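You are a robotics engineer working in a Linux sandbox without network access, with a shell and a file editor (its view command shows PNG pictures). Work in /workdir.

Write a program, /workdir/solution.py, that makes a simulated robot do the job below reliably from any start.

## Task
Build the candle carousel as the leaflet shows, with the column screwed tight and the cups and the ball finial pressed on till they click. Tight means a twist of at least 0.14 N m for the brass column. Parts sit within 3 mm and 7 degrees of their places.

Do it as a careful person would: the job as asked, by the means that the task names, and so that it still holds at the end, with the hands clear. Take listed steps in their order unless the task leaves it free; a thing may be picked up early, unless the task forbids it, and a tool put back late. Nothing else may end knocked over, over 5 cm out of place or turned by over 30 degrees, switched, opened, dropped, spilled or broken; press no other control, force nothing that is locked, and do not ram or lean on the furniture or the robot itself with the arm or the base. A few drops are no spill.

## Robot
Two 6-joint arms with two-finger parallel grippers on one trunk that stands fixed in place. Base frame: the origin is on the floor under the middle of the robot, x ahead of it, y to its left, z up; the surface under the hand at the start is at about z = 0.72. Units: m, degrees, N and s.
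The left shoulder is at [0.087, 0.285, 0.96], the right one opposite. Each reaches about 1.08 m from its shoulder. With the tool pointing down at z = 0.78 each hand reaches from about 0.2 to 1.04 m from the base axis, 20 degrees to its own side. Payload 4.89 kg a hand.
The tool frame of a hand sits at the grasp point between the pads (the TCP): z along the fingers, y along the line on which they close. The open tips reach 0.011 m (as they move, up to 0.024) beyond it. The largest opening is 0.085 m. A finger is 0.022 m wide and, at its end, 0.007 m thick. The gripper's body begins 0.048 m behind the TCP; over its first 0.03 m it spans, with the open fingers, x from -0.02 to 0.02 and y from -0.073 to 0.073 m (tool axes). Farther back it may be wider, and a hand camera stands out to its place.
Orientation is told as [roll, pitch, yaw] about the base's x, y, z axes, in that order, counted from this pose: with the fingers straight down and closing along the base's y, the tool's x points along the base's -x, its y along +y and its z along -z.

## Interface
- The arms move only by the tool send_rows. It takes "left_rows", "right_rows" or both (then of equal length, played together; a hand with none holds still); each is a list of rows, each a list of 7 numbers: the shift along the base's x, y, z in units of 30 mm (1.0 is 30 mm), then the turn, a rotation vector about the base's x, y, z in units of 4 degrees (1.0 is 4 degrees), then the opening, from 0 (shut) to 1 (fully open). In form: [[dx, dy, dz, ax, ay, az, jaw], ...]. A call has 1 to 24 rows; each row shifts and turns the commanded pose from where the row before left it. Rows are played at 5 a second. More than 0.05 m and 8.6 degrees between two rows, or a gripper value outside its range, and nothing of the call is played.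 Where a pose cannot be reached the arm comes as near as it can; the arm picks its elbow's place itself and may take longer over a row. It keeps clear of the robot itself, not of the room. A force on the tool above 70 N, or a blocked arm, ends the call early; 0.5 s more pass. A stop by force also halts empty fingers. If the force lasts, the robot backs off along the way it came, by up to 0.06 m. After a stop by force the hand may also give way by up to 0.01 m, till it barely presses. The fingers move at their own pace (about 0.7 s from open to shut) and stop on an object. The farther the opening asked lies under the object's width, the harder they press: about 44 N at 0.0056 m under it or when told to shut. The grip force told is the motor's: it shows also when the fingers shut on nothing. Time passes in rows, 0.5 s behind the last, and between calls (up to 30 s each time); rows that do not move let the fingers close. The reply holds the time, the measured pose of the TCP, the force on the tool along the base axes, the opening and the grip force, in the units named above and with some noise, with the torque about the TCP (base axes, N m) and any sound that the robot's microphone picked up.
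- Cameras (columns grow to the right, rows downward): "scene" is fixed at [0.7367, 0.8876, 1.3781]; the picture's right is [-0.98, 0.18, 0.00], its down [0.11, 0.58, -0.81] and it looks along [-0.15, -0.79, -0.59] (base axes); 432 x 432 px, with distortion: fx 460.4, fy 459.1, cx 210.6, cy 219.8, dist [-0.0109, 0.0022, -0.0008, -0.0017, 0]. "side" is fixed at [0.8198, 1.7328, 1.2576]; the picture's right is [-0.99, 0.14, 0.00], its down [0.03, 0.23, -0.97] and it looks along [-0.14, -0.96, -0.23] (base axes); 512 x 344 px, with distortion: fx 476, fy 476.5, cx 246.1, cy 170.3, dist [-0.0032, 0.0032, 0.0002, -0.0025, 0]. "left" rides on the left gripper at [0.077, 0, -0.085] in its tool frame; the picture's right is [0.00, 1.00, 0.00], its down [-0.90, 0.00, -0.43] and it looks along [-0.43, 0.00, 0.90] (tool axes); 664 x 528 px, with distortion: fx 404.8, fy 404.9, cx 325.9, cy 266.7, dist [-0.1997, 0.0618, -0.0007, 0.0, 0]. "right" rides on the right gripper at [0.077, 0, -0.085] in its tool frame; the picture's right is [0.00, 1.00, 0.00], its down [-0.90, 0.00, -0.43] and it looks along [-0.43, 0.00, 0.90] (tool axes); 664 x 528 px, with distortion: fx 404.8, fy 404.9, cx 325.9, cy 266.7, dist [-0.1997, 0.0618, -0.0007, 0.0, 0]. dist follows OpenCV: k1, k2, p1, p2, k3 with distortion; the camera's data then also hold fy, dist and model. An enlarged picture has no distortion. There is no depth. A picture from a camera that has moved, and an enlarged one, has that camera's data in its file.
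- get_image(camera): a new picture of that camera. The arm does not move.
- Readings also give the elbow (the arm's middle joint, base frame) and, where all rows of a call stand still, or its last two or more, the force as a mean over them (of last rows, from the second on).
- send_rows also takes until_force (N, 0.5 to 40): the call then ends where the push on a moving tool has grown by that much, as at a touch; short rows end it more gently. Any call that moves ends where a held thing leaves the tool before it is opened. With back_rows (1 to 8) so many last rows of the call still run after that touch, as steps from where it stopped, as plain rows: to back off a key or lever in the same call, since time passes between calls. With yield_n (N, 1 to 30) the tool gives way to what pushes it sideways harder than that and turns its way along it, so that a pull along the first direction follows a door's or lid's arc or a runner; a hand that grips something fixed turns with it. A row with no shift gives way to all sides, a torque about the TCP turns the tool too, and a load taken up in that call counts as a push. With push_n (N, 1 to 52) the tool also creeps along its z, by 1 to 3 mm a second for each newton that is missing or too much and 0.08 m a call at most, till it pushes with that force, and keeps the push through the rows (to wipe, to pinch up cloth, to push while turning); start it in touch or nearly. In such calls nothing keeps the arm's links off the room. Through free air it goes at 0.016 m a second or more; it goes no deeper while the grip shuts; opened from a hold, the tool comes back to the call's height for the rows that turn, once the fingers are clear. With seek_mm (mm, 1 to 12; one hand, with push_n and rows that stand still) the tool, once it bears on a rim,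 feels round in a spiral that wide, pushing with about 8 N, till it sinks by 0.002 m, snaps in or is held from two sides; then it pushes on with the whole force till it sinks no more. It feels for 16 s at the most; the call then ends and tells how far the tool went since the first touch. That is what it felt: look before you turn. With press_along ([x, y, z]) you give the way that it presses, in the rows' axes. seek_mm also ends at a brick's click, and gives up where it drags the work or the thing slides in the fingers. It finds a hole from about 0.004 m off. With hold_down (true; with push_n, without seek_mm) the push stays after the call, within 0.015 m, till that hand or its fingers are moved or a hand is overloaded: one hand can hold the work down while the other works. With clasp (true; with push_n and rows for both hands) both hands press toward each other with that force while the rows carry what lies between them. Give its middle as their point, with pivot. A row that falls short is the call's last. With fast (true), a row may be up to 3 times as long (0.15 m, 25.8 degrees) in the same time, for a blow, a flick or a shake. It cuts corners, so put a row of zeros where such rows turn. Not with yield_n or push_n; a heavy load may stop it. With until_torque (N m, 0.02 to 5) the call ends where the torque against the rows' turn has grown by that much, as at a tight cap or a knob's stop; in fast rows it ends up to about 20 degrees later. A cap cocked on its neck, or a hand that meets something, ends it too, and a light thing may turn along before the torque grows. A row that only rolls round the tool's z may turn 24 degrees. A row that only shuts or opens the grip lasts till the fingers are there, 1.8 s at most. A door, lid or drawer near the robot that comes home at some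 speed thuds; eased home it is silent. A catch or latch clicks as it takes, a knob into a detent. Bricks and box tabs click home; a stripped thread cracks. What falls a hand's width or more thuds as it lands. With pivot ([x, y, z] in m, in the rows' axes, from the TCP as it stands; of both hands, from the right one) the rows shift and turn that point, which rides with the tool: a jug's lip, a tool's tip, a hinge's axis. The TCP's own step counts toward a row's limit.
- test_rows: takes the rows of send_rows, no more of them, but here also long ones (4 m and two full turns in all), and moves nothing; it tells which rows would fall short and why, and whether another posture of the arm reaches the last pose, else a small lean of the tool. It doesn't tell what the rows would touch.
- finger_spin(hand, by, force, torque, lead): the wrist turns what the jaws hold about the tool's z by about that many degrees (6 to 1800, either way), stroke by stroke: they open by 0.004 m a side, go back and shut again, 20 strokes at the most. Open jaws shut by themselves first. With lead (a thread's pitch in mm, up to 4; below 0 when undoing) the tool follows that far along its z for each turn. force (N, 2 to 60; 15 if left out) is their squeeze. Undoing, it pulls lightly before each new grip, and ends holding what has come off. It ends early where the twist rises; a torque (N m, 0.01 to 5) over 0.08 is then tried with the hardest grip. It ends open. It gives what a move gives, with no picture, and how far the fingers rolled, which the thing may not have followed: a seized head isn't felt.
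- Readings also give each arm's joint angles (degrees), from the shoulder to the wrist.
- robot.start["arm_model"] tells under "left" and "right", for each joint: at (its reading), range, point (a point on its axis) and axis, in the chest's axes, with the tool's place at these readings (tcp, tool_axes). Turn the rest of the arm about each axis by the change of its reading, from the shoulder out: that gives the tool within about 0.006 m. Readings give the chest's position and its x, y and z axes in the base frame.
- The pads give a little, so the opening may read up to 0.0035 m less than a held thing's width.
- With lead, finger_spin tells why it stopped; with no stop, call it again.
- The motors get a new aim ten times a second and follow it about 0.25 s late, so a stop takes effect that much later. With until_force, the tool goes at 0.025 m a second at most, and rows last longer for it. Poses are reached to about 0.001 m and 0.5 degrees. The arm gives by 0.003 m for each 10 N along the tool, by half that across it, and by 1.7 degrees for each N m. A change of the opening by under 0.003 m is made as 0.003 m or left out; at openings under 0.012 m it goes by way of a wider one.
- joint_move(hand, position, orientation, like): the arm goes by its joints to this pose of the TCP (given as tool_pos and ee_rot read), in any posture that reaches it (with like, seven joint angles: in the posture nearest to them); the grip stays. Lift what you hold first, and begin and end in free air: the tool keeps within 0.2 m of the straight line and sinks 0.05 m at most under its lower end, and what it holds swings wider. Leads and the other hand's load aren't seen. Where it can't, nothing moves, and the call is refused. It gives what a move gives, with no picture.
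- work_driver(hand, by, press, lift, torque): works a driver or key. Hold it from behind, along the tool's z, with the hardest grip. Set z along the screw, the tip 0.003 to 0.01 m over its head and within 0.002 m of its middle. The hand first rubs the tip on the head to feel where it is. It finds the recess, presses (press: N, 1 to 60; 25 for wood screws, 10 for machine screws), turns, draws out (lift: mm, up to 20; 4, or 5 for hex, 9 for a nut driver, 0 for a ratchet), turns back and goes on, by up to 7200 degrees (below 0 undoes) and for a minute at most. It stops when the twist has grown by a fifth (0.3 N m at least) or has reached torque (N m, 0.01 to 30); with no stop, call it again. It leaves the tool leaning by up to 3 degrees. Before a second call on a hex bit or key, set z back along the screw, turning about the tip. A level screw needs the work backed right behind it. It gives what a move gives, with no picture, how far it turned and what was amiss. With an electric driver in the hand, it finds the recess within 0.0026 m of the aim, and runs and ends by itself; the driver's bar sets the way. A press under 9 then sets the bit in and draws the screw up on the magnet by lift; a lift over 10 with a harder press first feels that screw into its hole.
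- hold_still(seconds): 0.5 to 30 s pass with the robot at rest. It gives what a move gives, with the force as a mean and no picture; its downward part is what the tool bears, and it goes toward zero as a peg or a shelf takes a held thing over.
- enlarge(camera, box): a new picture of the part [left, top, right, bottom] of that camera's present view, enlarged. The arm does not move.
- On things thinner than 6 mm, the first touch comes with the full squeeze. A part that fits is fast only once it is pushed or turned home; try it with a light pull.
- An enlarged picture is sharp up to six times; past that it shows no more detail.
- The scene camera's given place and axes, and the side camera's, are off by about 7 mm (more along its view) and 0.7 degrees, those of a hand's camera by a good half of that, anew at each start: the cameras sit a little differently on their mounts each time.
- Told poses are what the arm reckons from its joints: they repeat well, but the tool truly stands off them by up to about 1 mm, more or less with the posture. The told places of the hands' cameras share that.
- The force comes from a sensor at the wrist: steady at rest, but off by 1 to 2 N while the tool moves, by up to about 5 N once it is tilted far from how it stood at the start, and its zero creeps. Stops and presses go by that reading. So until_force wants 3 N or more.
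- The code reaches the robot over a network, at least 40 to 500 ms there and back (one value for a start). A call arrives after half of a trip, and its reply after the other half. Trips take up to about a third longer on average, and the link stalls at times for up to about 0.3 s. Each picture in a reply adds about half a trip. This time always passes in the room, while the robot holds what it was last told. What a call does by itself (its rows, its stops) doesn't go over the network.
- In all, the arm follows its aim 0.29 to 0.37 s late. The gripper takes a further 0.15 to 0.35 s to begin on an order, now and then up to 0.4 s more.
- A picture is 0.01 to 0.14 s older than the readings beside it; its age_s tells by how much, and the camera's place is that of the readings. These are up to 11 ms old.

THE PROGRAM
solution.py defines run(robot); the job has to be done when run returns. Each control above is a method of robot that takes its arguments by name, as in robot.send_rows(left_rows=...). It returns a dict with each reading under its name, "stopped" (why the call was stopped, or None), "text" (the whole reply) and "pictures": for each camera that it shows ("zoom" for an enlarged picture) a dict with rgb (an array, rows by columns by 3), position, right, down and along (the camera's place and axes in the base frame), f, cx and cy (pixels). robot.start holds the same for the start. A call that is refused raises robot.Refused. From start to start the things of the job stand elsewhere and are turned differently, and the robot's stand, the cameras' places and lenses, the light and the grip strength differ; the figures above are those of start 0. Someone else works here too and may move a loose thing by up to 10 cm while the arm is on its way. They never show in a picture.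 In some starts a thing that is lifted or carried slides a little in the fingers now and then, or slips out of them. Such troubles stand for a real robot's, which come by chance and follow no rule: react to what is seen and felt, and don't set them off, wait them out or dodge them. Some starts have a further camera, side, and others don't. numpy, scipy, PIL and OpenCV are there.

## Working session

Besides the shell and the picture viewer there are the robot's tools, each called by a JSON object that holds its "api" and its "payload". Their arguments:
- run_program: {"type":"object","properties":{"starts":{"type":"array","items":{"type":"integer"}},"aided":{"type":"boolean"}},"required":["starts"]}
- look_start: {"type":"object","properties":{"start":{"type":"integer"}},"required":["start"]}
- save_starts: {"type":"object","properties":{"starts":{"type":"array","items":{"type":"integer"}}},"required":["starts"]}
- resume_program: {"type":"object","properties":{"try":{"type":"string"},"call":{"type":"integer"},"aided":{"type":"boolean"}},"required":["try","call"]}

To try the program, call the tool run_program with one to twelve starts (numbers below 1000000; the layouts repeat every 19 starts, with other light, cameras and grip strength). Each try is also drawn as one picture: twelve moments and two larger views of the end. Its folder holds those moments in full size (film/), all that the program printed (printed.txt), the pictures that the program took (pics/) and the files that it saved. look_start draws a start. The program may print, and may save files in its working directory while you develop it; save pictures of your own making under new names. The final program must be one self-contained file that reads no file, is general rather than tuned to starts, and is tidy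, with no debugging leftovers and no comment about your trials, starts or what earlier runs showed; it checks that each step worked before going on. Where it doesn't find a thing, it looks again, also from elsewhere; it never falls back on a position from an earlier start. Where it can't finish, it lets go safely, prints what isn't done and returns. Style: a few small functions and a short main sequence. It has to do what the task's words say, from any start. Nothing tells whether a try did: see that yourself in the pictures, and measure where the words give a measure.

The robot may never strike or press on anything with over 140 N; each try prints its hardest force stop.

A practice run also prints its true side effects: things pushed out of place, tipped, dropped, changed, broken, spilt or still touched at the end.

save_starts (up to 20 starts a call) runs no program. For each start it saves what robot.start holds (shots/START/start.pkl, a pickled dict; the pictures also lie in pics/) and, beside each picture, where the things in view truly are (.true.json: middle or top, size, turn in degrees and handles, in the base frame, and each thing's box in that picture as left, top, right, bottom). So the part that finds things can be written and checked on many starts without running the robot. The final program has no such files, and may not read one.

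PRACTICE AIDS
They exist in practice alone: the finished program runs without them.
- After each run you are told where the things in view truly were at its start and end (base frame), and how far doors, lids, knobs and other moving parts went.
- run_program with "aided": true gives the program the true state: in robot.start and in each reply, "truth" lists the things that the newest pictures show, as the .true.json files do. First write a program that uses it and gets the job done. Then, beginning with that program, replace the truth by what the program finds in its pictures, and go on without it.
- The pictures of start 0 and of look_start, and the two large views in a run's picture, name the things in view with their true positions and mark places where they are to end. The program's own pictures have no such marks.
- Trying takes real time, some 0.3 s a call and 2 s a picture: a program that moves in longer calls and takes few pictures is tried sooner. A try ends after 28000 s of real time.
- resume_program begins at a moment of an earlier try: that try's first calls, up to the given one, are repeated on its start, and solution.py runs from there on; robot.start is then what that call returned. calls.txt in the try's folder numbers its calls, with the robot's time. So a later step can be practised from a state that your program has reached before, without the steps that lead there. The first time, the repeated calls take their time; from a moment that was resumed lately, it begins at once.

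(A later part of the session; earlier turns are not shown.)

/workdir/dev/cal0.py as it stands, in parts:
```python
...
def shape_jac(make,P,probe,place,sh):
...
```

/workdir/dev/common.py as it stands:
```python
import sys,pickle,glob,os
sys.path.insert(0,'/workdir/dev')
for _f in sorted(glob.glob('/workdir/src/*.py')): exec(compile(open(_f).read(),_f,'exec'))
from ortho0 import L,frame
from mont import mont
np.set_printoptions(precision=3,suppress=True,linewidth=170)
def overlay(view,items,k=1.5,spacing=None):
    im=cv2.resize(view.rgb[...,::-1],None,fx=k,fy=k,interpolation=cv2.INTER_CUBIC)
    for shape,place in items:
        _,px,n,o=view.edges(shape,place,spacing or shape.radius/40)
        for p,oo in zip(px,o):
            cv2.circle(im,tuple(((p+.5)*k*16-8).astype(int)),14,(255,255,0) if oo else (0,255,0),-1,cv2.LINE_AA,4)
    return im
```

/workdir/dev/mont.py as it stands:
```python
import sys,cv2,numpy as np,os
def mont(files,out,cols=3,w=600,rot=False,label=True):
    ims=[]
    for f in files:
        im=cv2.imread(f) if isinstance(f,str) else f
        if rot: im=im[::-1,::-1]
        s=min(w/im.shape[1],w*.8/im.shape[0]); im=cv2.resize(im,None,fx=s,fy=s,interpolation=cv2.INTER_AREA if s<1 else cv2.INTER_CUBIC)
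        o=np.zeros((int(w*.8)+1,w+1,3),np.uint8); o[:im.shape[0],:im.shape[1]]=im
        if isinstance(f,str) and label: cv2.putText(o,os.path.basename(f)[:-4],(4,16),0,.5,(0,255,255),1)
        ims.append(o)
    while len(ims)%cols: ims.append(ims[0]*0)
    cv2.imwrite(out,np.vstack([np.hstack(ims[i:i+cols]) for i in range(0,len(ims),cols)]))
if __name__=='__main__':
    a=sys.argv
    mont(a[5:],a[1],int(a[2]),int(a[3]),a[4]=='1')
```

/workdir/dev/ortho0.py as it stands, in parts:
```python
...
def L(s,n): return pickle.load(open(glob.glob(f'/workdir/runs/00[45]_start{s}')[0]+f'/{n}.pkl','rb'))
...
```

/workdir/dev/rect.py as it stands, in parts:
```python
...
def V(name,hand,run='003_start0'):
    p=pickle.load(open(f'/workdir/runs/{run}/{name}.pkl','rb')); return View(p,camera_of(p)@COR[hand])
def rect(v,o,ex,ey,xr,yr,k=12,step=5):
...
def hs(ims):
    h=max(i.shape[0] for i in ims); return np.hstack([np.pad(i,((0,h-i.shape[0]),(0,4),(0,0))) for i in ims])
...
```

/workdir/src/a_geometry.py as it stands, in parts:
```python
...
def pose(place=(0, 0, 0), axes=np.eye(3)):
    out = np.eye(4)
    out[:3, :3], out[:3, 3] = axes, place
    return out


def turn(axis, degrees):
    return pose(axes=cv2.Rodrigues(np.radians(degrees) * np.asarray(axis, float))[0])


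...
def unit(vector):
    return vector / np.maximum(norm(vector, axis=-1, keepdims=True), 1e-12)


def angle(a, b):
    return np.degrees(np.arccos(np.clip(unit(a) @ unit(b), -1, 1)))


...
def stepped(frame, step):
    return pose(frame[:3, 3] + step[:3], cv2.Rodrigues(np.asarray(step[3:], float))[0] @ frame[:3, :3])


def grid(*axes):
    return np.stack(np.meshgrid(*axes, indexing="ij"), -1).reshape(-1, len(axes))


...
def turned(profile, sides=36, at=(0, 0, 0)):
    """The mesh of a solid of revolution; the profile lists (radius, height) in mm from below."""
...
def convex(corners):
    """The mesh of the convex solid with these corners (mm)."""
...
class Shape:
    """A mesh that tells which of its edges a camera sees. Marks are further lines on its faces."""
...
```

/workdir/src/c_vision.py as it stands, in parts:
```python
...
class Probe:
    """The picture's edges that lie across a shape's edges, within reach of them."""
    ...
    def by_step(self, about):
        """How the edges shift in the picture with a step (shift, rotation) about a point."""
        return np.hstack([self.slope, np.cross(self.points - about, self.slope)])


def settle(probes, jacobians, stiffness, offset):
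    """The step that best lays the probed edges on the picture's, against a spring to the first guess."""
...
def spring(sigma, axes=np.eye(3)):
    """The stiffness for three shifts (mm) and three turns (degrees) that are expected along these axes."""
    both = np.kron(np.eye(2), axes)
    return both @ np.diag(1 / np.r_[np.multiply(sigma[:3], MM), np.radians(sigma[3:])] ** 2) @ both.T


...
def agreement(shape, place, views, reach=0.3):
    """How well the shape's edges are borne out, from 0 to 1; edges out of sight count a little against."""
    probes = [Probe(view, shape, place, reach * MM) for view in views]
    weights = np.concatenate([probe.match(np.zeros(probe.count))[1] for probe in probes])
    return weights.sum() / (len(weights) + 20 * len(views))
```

View /workdir/v/a.jpg

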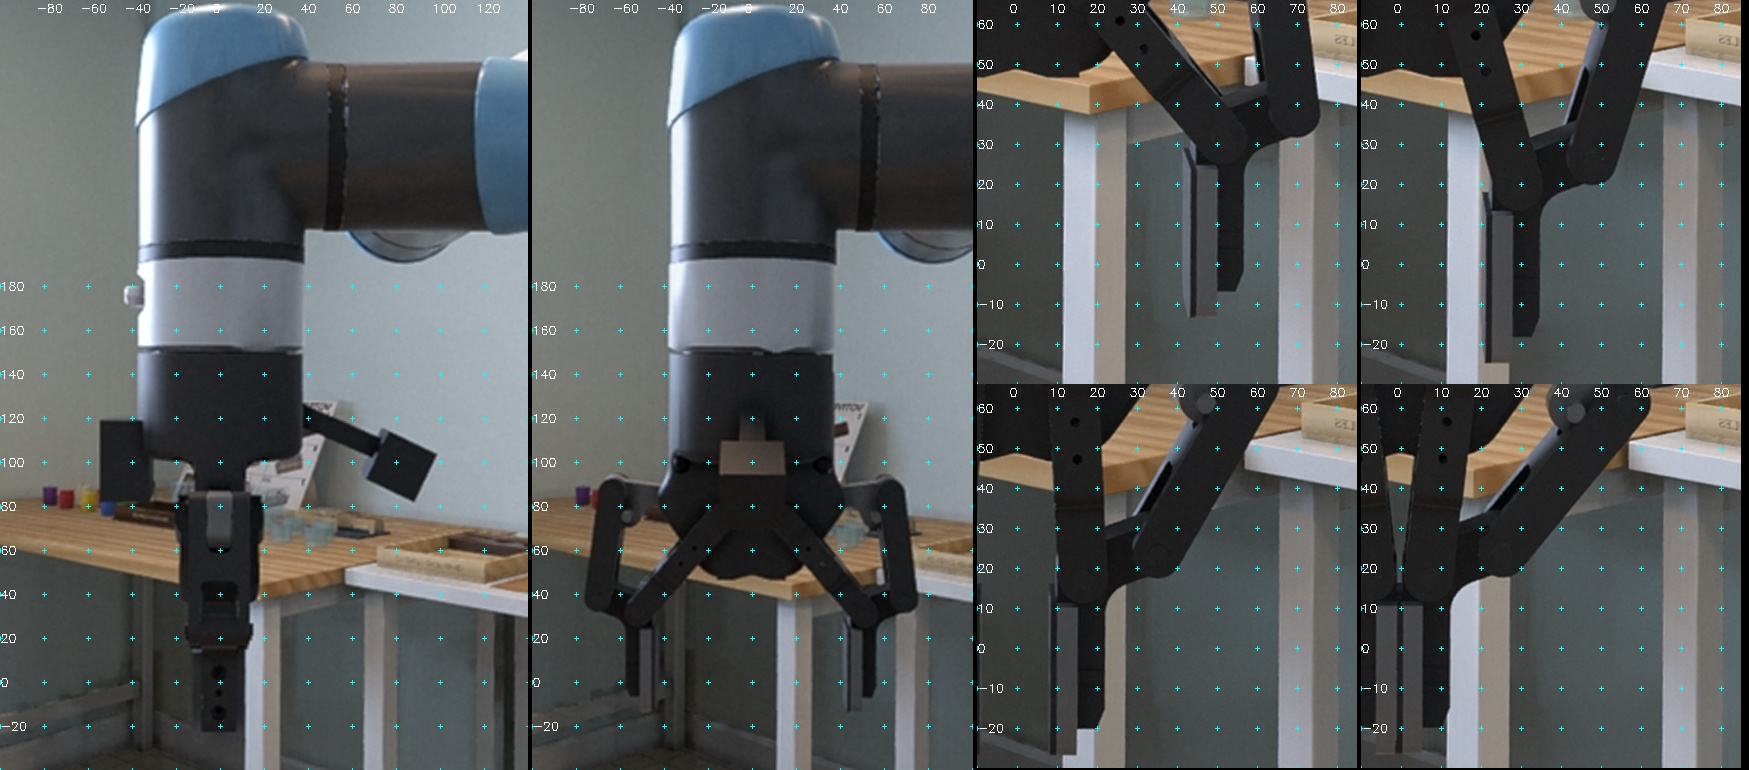

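```bash
cd /workdir/dev
cat > rect3.py <<'E'
from rect import *
R='006_start0'
F=turn(Z,-45); ex,ey=F[:3,0],F[:3,1]
o=np.array([.481,-.019,.752])-ex*.0475
top=rect(V('v0','right',R),o+[0,0,.008],ex,ey,(-8,103),(-28,28),7.5)
sd=rect(V('v1','right',R),o*[1,1,0]+[0,0,.728],ex,Z,(-8,103),(-3,53),7.5)
hub=rect(V('hub','left'),np.array([.689,.253,.746]),turn(Z,-55)[:3,0],turn(Z,-55)[:3,1],(-29,29),(-29,29),7.5)
fin=rect(V('f0','right',R),np.array([.577,.185,.73]),X,Y,(-30,30),(-30,30),7)
im=lambda n:cv2.resize(V(n,'right',R).rgb[...,::-1],None,fx=.82,fy=.82,interpolation=cv2.INTER_AREA)
a=hs([top,hub,im('v2')]); b=hs([sd,fin,im('l1')]); w=max(a.shape[1],b.shape[1])
cv2.imwrite('/workdir/v/a.jpg',np.vstack([np.pad(i,((0,0),(0,w-i.shape[1]),(0,0))) for i in (a,b)]))
E
python3 rect3.py
```

```text
(no output)
```

View /workdir/v/a.jpg

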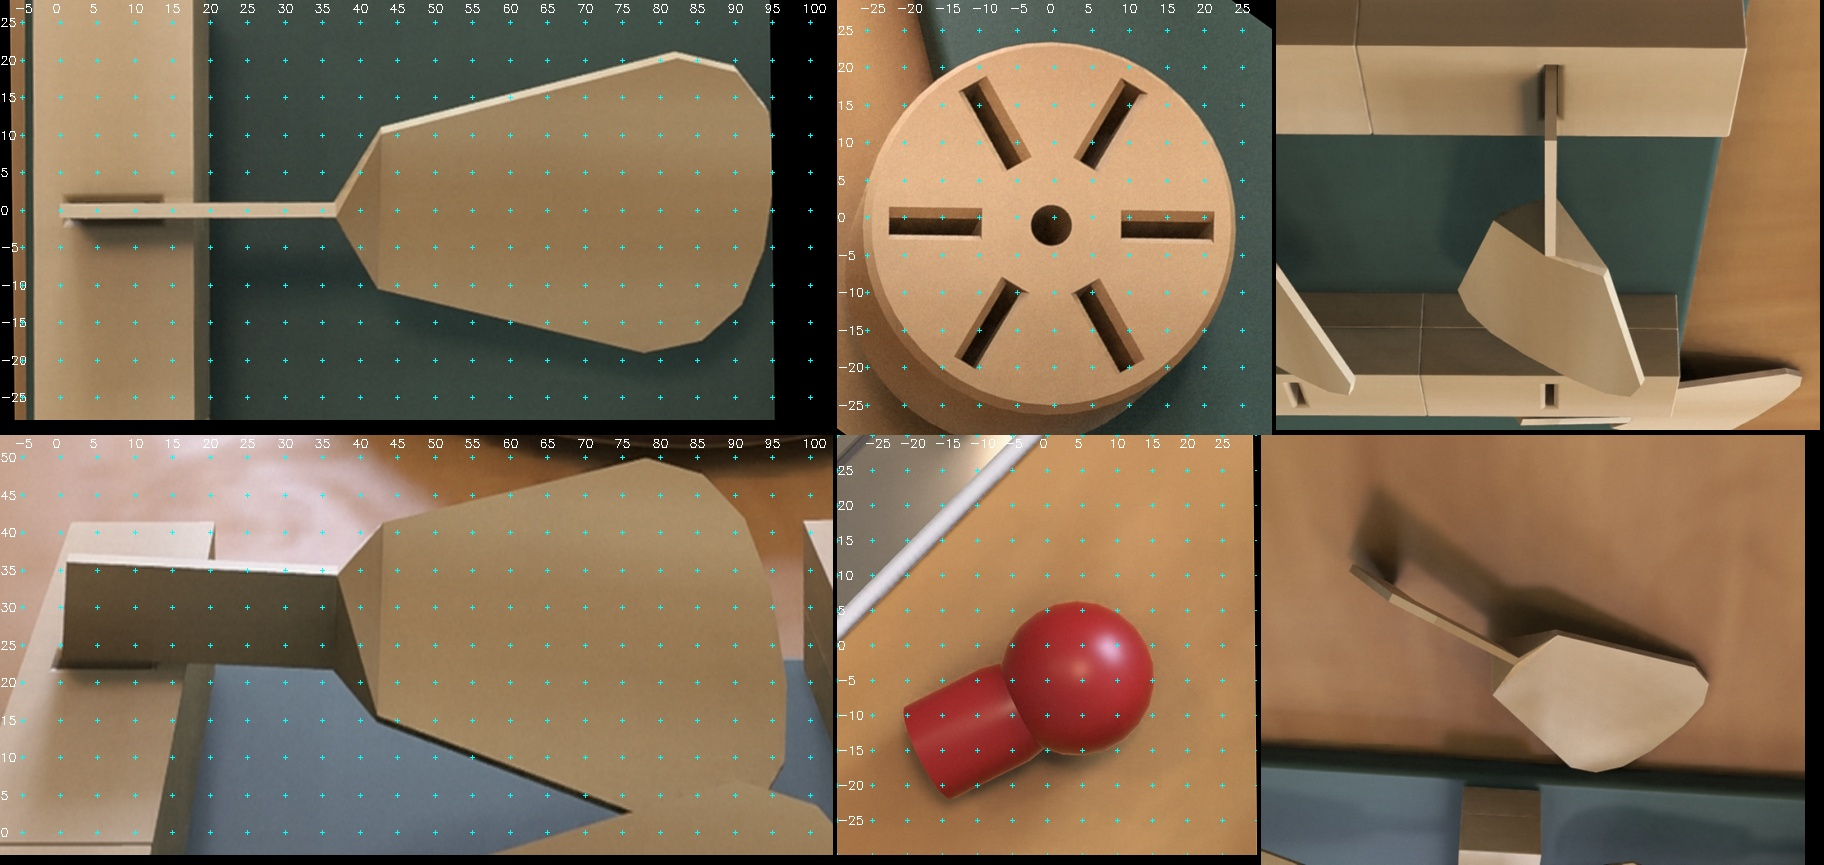

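```bash
cd /workdir/dev; cat > shapefit.py <<'E'
from rect import *
from cal0 import shape_jac
from scipy.linalg import block_diag
R='006_start0'
def vane(P):
    t,sh,sl,tl,td,pitch,zc,bt,x0,s0,x1,s1,x2,s2,x3,s3,x4,s4=P
    c,s=np.cos(np.radians(pitch)),np.sin(np.radians(pitch))
    def ring(x,w): return [(x,a*w*c-b*bt/2*s,zc+a*w*s+b*bt/2*c) for a in(-1,1) for b in(-1,1)]
    box=lambda x,z:grid(x,(-t/2,t/2),z)
    return [convex(box((0,tl),(-td,0))),convex(box((0,sl),(0,sh))),convex(list(box((sl,),(0,sh)))+ring(x0,s0)),convex(sum([ring(x0,s0),ring(x1,s1),ring(x2,s2),ring(x3,s3),ring(x4,s4)],[]))]
def shapefit(make,P,groups,sig=1.,reaches=(3,2,1.5,1,.7,.5,.4,.3,.2,.2,.15),K0=[5,5,5,8,8,8]):
    P=np.array(P,float); P0=P.copy(); places=[g[0] for g in groups]; views=[(i,v) for i,g in enumerate(groups) for v in g[1]]
    shift=np.zeros((len(views),3)); cams=[v.camera.copy() for _,v in views]
    for reach in reaches:
        sh=Shape(make(P)); pr=[];J=[]
        for k,(i,v) in enumerate(views):
            v.camera=pose(shift[k])@cams[k]
            q=Probe(v,sh,places[i],reach*MM); pr.append(q)
            j=np.zeros((q.count,6*len(groups)+3*len(views)+len(P))); j[:,6*i:6*i+6]=q.by_step(places[i][:3,3])
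            j[:,6*len(groups)+3*k:][:,:3]=-q.slope
            if reach<1.2: j[:,-len(P):]=shape_jac(make,P,q,places[i],sh)
            J.append(j)
        K=block_diag(*[spring(K0)]*len(groups),np.eye(3*len(views))/(.7*MM)**2,np.diag(np.ones(len(P))/np.square(sig)))
        st,info=settle(pr,J,K,np.r_[np.zeros(6*len(groups)),shift.ravel(),P-P0])
        places=[stepped(p,st[6*i:6*i+6]) for i,p in enumerate(places)]; shift+=st[6*len(groups):-len(P)].reshape(-1,3); P+=st[-len(P):]
    print('P',P.round(2)); print('shift',(shift*1e3).round(1).tolist())
    for p in places: print(p[:3,3].round(4),Rotation.from_matrix(p[:3,:3]).as_euler('xyz',degrees=True).round(1))
    return sh,places,views
if __name__=='__main__':
    F=turn(Z,-45); o=np.array([.481,-.019,.750])-F[:3,0]*.0470
    g1=(pose(o)@F@turn(Y,3),[V(f'v{i}','right',R) for i in range(4)])
    P=[2,13,36,12,12,30,6.5,2,42,12,80,23,88,21,93,14,95,5]
    lv=[V(f'l{i}','right',R) for i in range(3)]; sh=Shape(vane(P)); best=[]
    for roll in (-34,34):
        for pit in (0,5):
            p=pose([.387,-.206,.728])@turn(Z,98)@turn(Y,pit)@turn(X,roll)@pose(-sh.middle)
            p=fit(sh,p,lv,spring([5,5,5,8,8,8]),(5,3,2,1,.5)); best.append((agreement(sh,p,lv,.5),len(best),p))
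    print([b[0] for b in best])
    sh,pl,vs=shapefit(vane,P,[g1,(max(best)[2],lv)])
    mont([overlay(v,[(sh,pl[i])],1,1.2*MM) for i,v in [vs[k] for k in (0,1,3,4,5,6)]],'/workdir/v/a.jpg',3,600)
    fin=lambda P:[turned([(0,0),(P[0],0),(P[0],P[2]-np.sqrt(P[1]**2-P[0]**2))]+[(P[1]*np.cos(a),P[2]+P[1]*np.sin(a)) for a in np.linspace(-.72,np.pi/2-.2,12)]+[(0,P[1]+P[2])])]
    ax=unit(np.array([22,10.5,3.9])); rv=np.cross(Z,ax); p=pose(np.array([.577-.0173,.185-.0152,.727]))@turn(unit(rv),angle(Z,ax))
    shapefit(fin,[7,10.8,24],[(p,[V(f'f{i}','right',R) for i in range(3)])])
    cup=lambda P:[turned([(0,0),(P[0],0),(P[0],P[1]),(17,P[1]),(17,P[2]),(P[3],P[2]),(P[3],P[4]),(P[5],P[4]),(P[6],P[7]),(P[6],15),(0,15)])]
    shapefit(cup,[11,12.5,14,9.2,30,8,6.5,28.5],[(pose([.802,.198,.727]),[V('cup','left')])],K0=[5,5,1,.1,.1,1])
    col=lambda P:[turned([(0,0),(P[0],0),(P[0],P[1]),(5,P[2]),(5,P[3]),(P[4],P[5]),(P[4],P[6]),(P[7],P[6]),(P[7],P[8]),(P[9],P[10]),(0,P[10])])]
    shapefit(col,[13,16,24,126,9,131.5,134.5,2.5,165,.9,168],[(pose([.81,.33,.727]),[V(n,'left') for n in('column','column_top','column_bot')])],K0=[5,5,1,.1,.1,1])
E
python3 shapefit.py
```

```text
[np.float64(0.6586355990432887), np.float64(0.6584349544367853), np.float64(0.1619158105043686), np.float64(0.1370693369805814)]
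P [ 1.92 12.68 36.   12.07 12.63 29.93  6.67  1.85 42.03 12.09 80.08 23.12 88.21 21.02 93.21 14.82 95.11  5.48]
shift [[0.1, 0.1, -0.2], [-0.2, -0.0, 0.1], [0.1, -0.0, 0.2], [0.0, -0.0, -0.1], [-0.0, -0.0, -0.2], [0.0, 0.0, 0.1], [-0.0, -0.0, 0.1]]
[0.448 0.015 0.752] [  0.    2.8 -44.8]
[ 0.395 -0.253  0.734] [-32.5  10.9  98.5]
P [ 7.52 10.95 24.05]
shift [[-0.0, 0.2, 0.0], [-0.1, -0.1, -0.0], [0.1, -0.1, -0.0]]
[0.56  0.17  0.727] [-72.2  59.7 -47.4]
P [10.95 13.01 14.53  9.17 30.06  7.47  6.29 28.75]
shift [[0.0, -0.0, -0.0]]
[0.8   0.197 0.727] [ 0.1 -0.1 -0.2]
P [ 13.12  16.38  23.52 126.5    8.97 131.68 134.74   2.5  164.86   0.86 167.85]
shift [[0.0, 0.0, 0.1], [-0.2, -0.5, 0.1], [0.2, 0.5, -0.1]]
[0.809 0.329 0.727] [ 0.3 -0.1  0. ]
```

View /workdir/v/a.jpg

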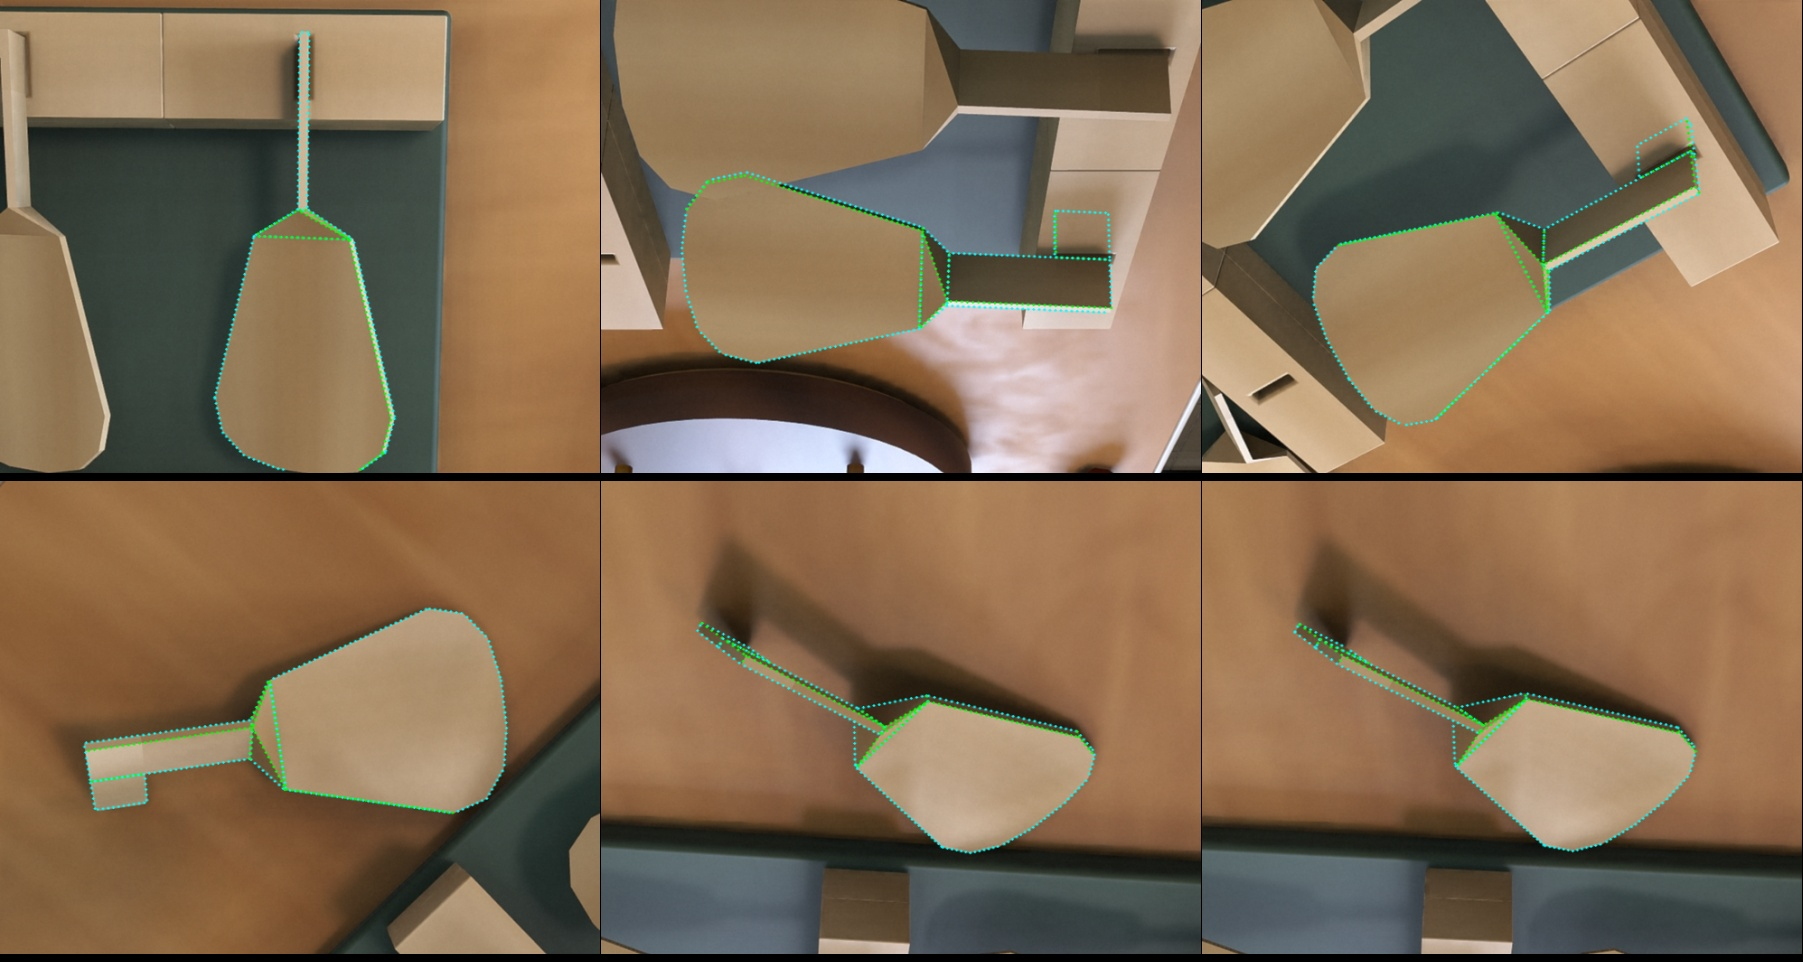

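```bash
cd /workdir/dev
cat > col0.py <<'E'
from common import *
ims=[]
for s,n in ((1,'s3'),(9,'s2'),(17,'s1'),(10,'s0'),(7,'s3')):
    rgb=cv2.GaussianBlur(L(s,n)['rgb'].astype('f'),(0,0),1)+4
    l=np.log(rgb); a=l[...,0]-l[...,1]; b=l[...,1]-l[...,2]
    f=lambda x,lo,hi:cv2.applyColorMap(np.clip((x-lo)/(hi-lo)*255,0,255).astype('u1'),cv2.COLORMAP_TURBO)
    ims.append([L(s,n)['rgb'][...,::-1],f(a,-.3,.7),f(b,-.1,1.1)])
mont([i[k] for k in range(3) for i in ims],'/workdir/v/a.jpg',5,360)
E
python3 col0.py
```

```text
(no output)
```

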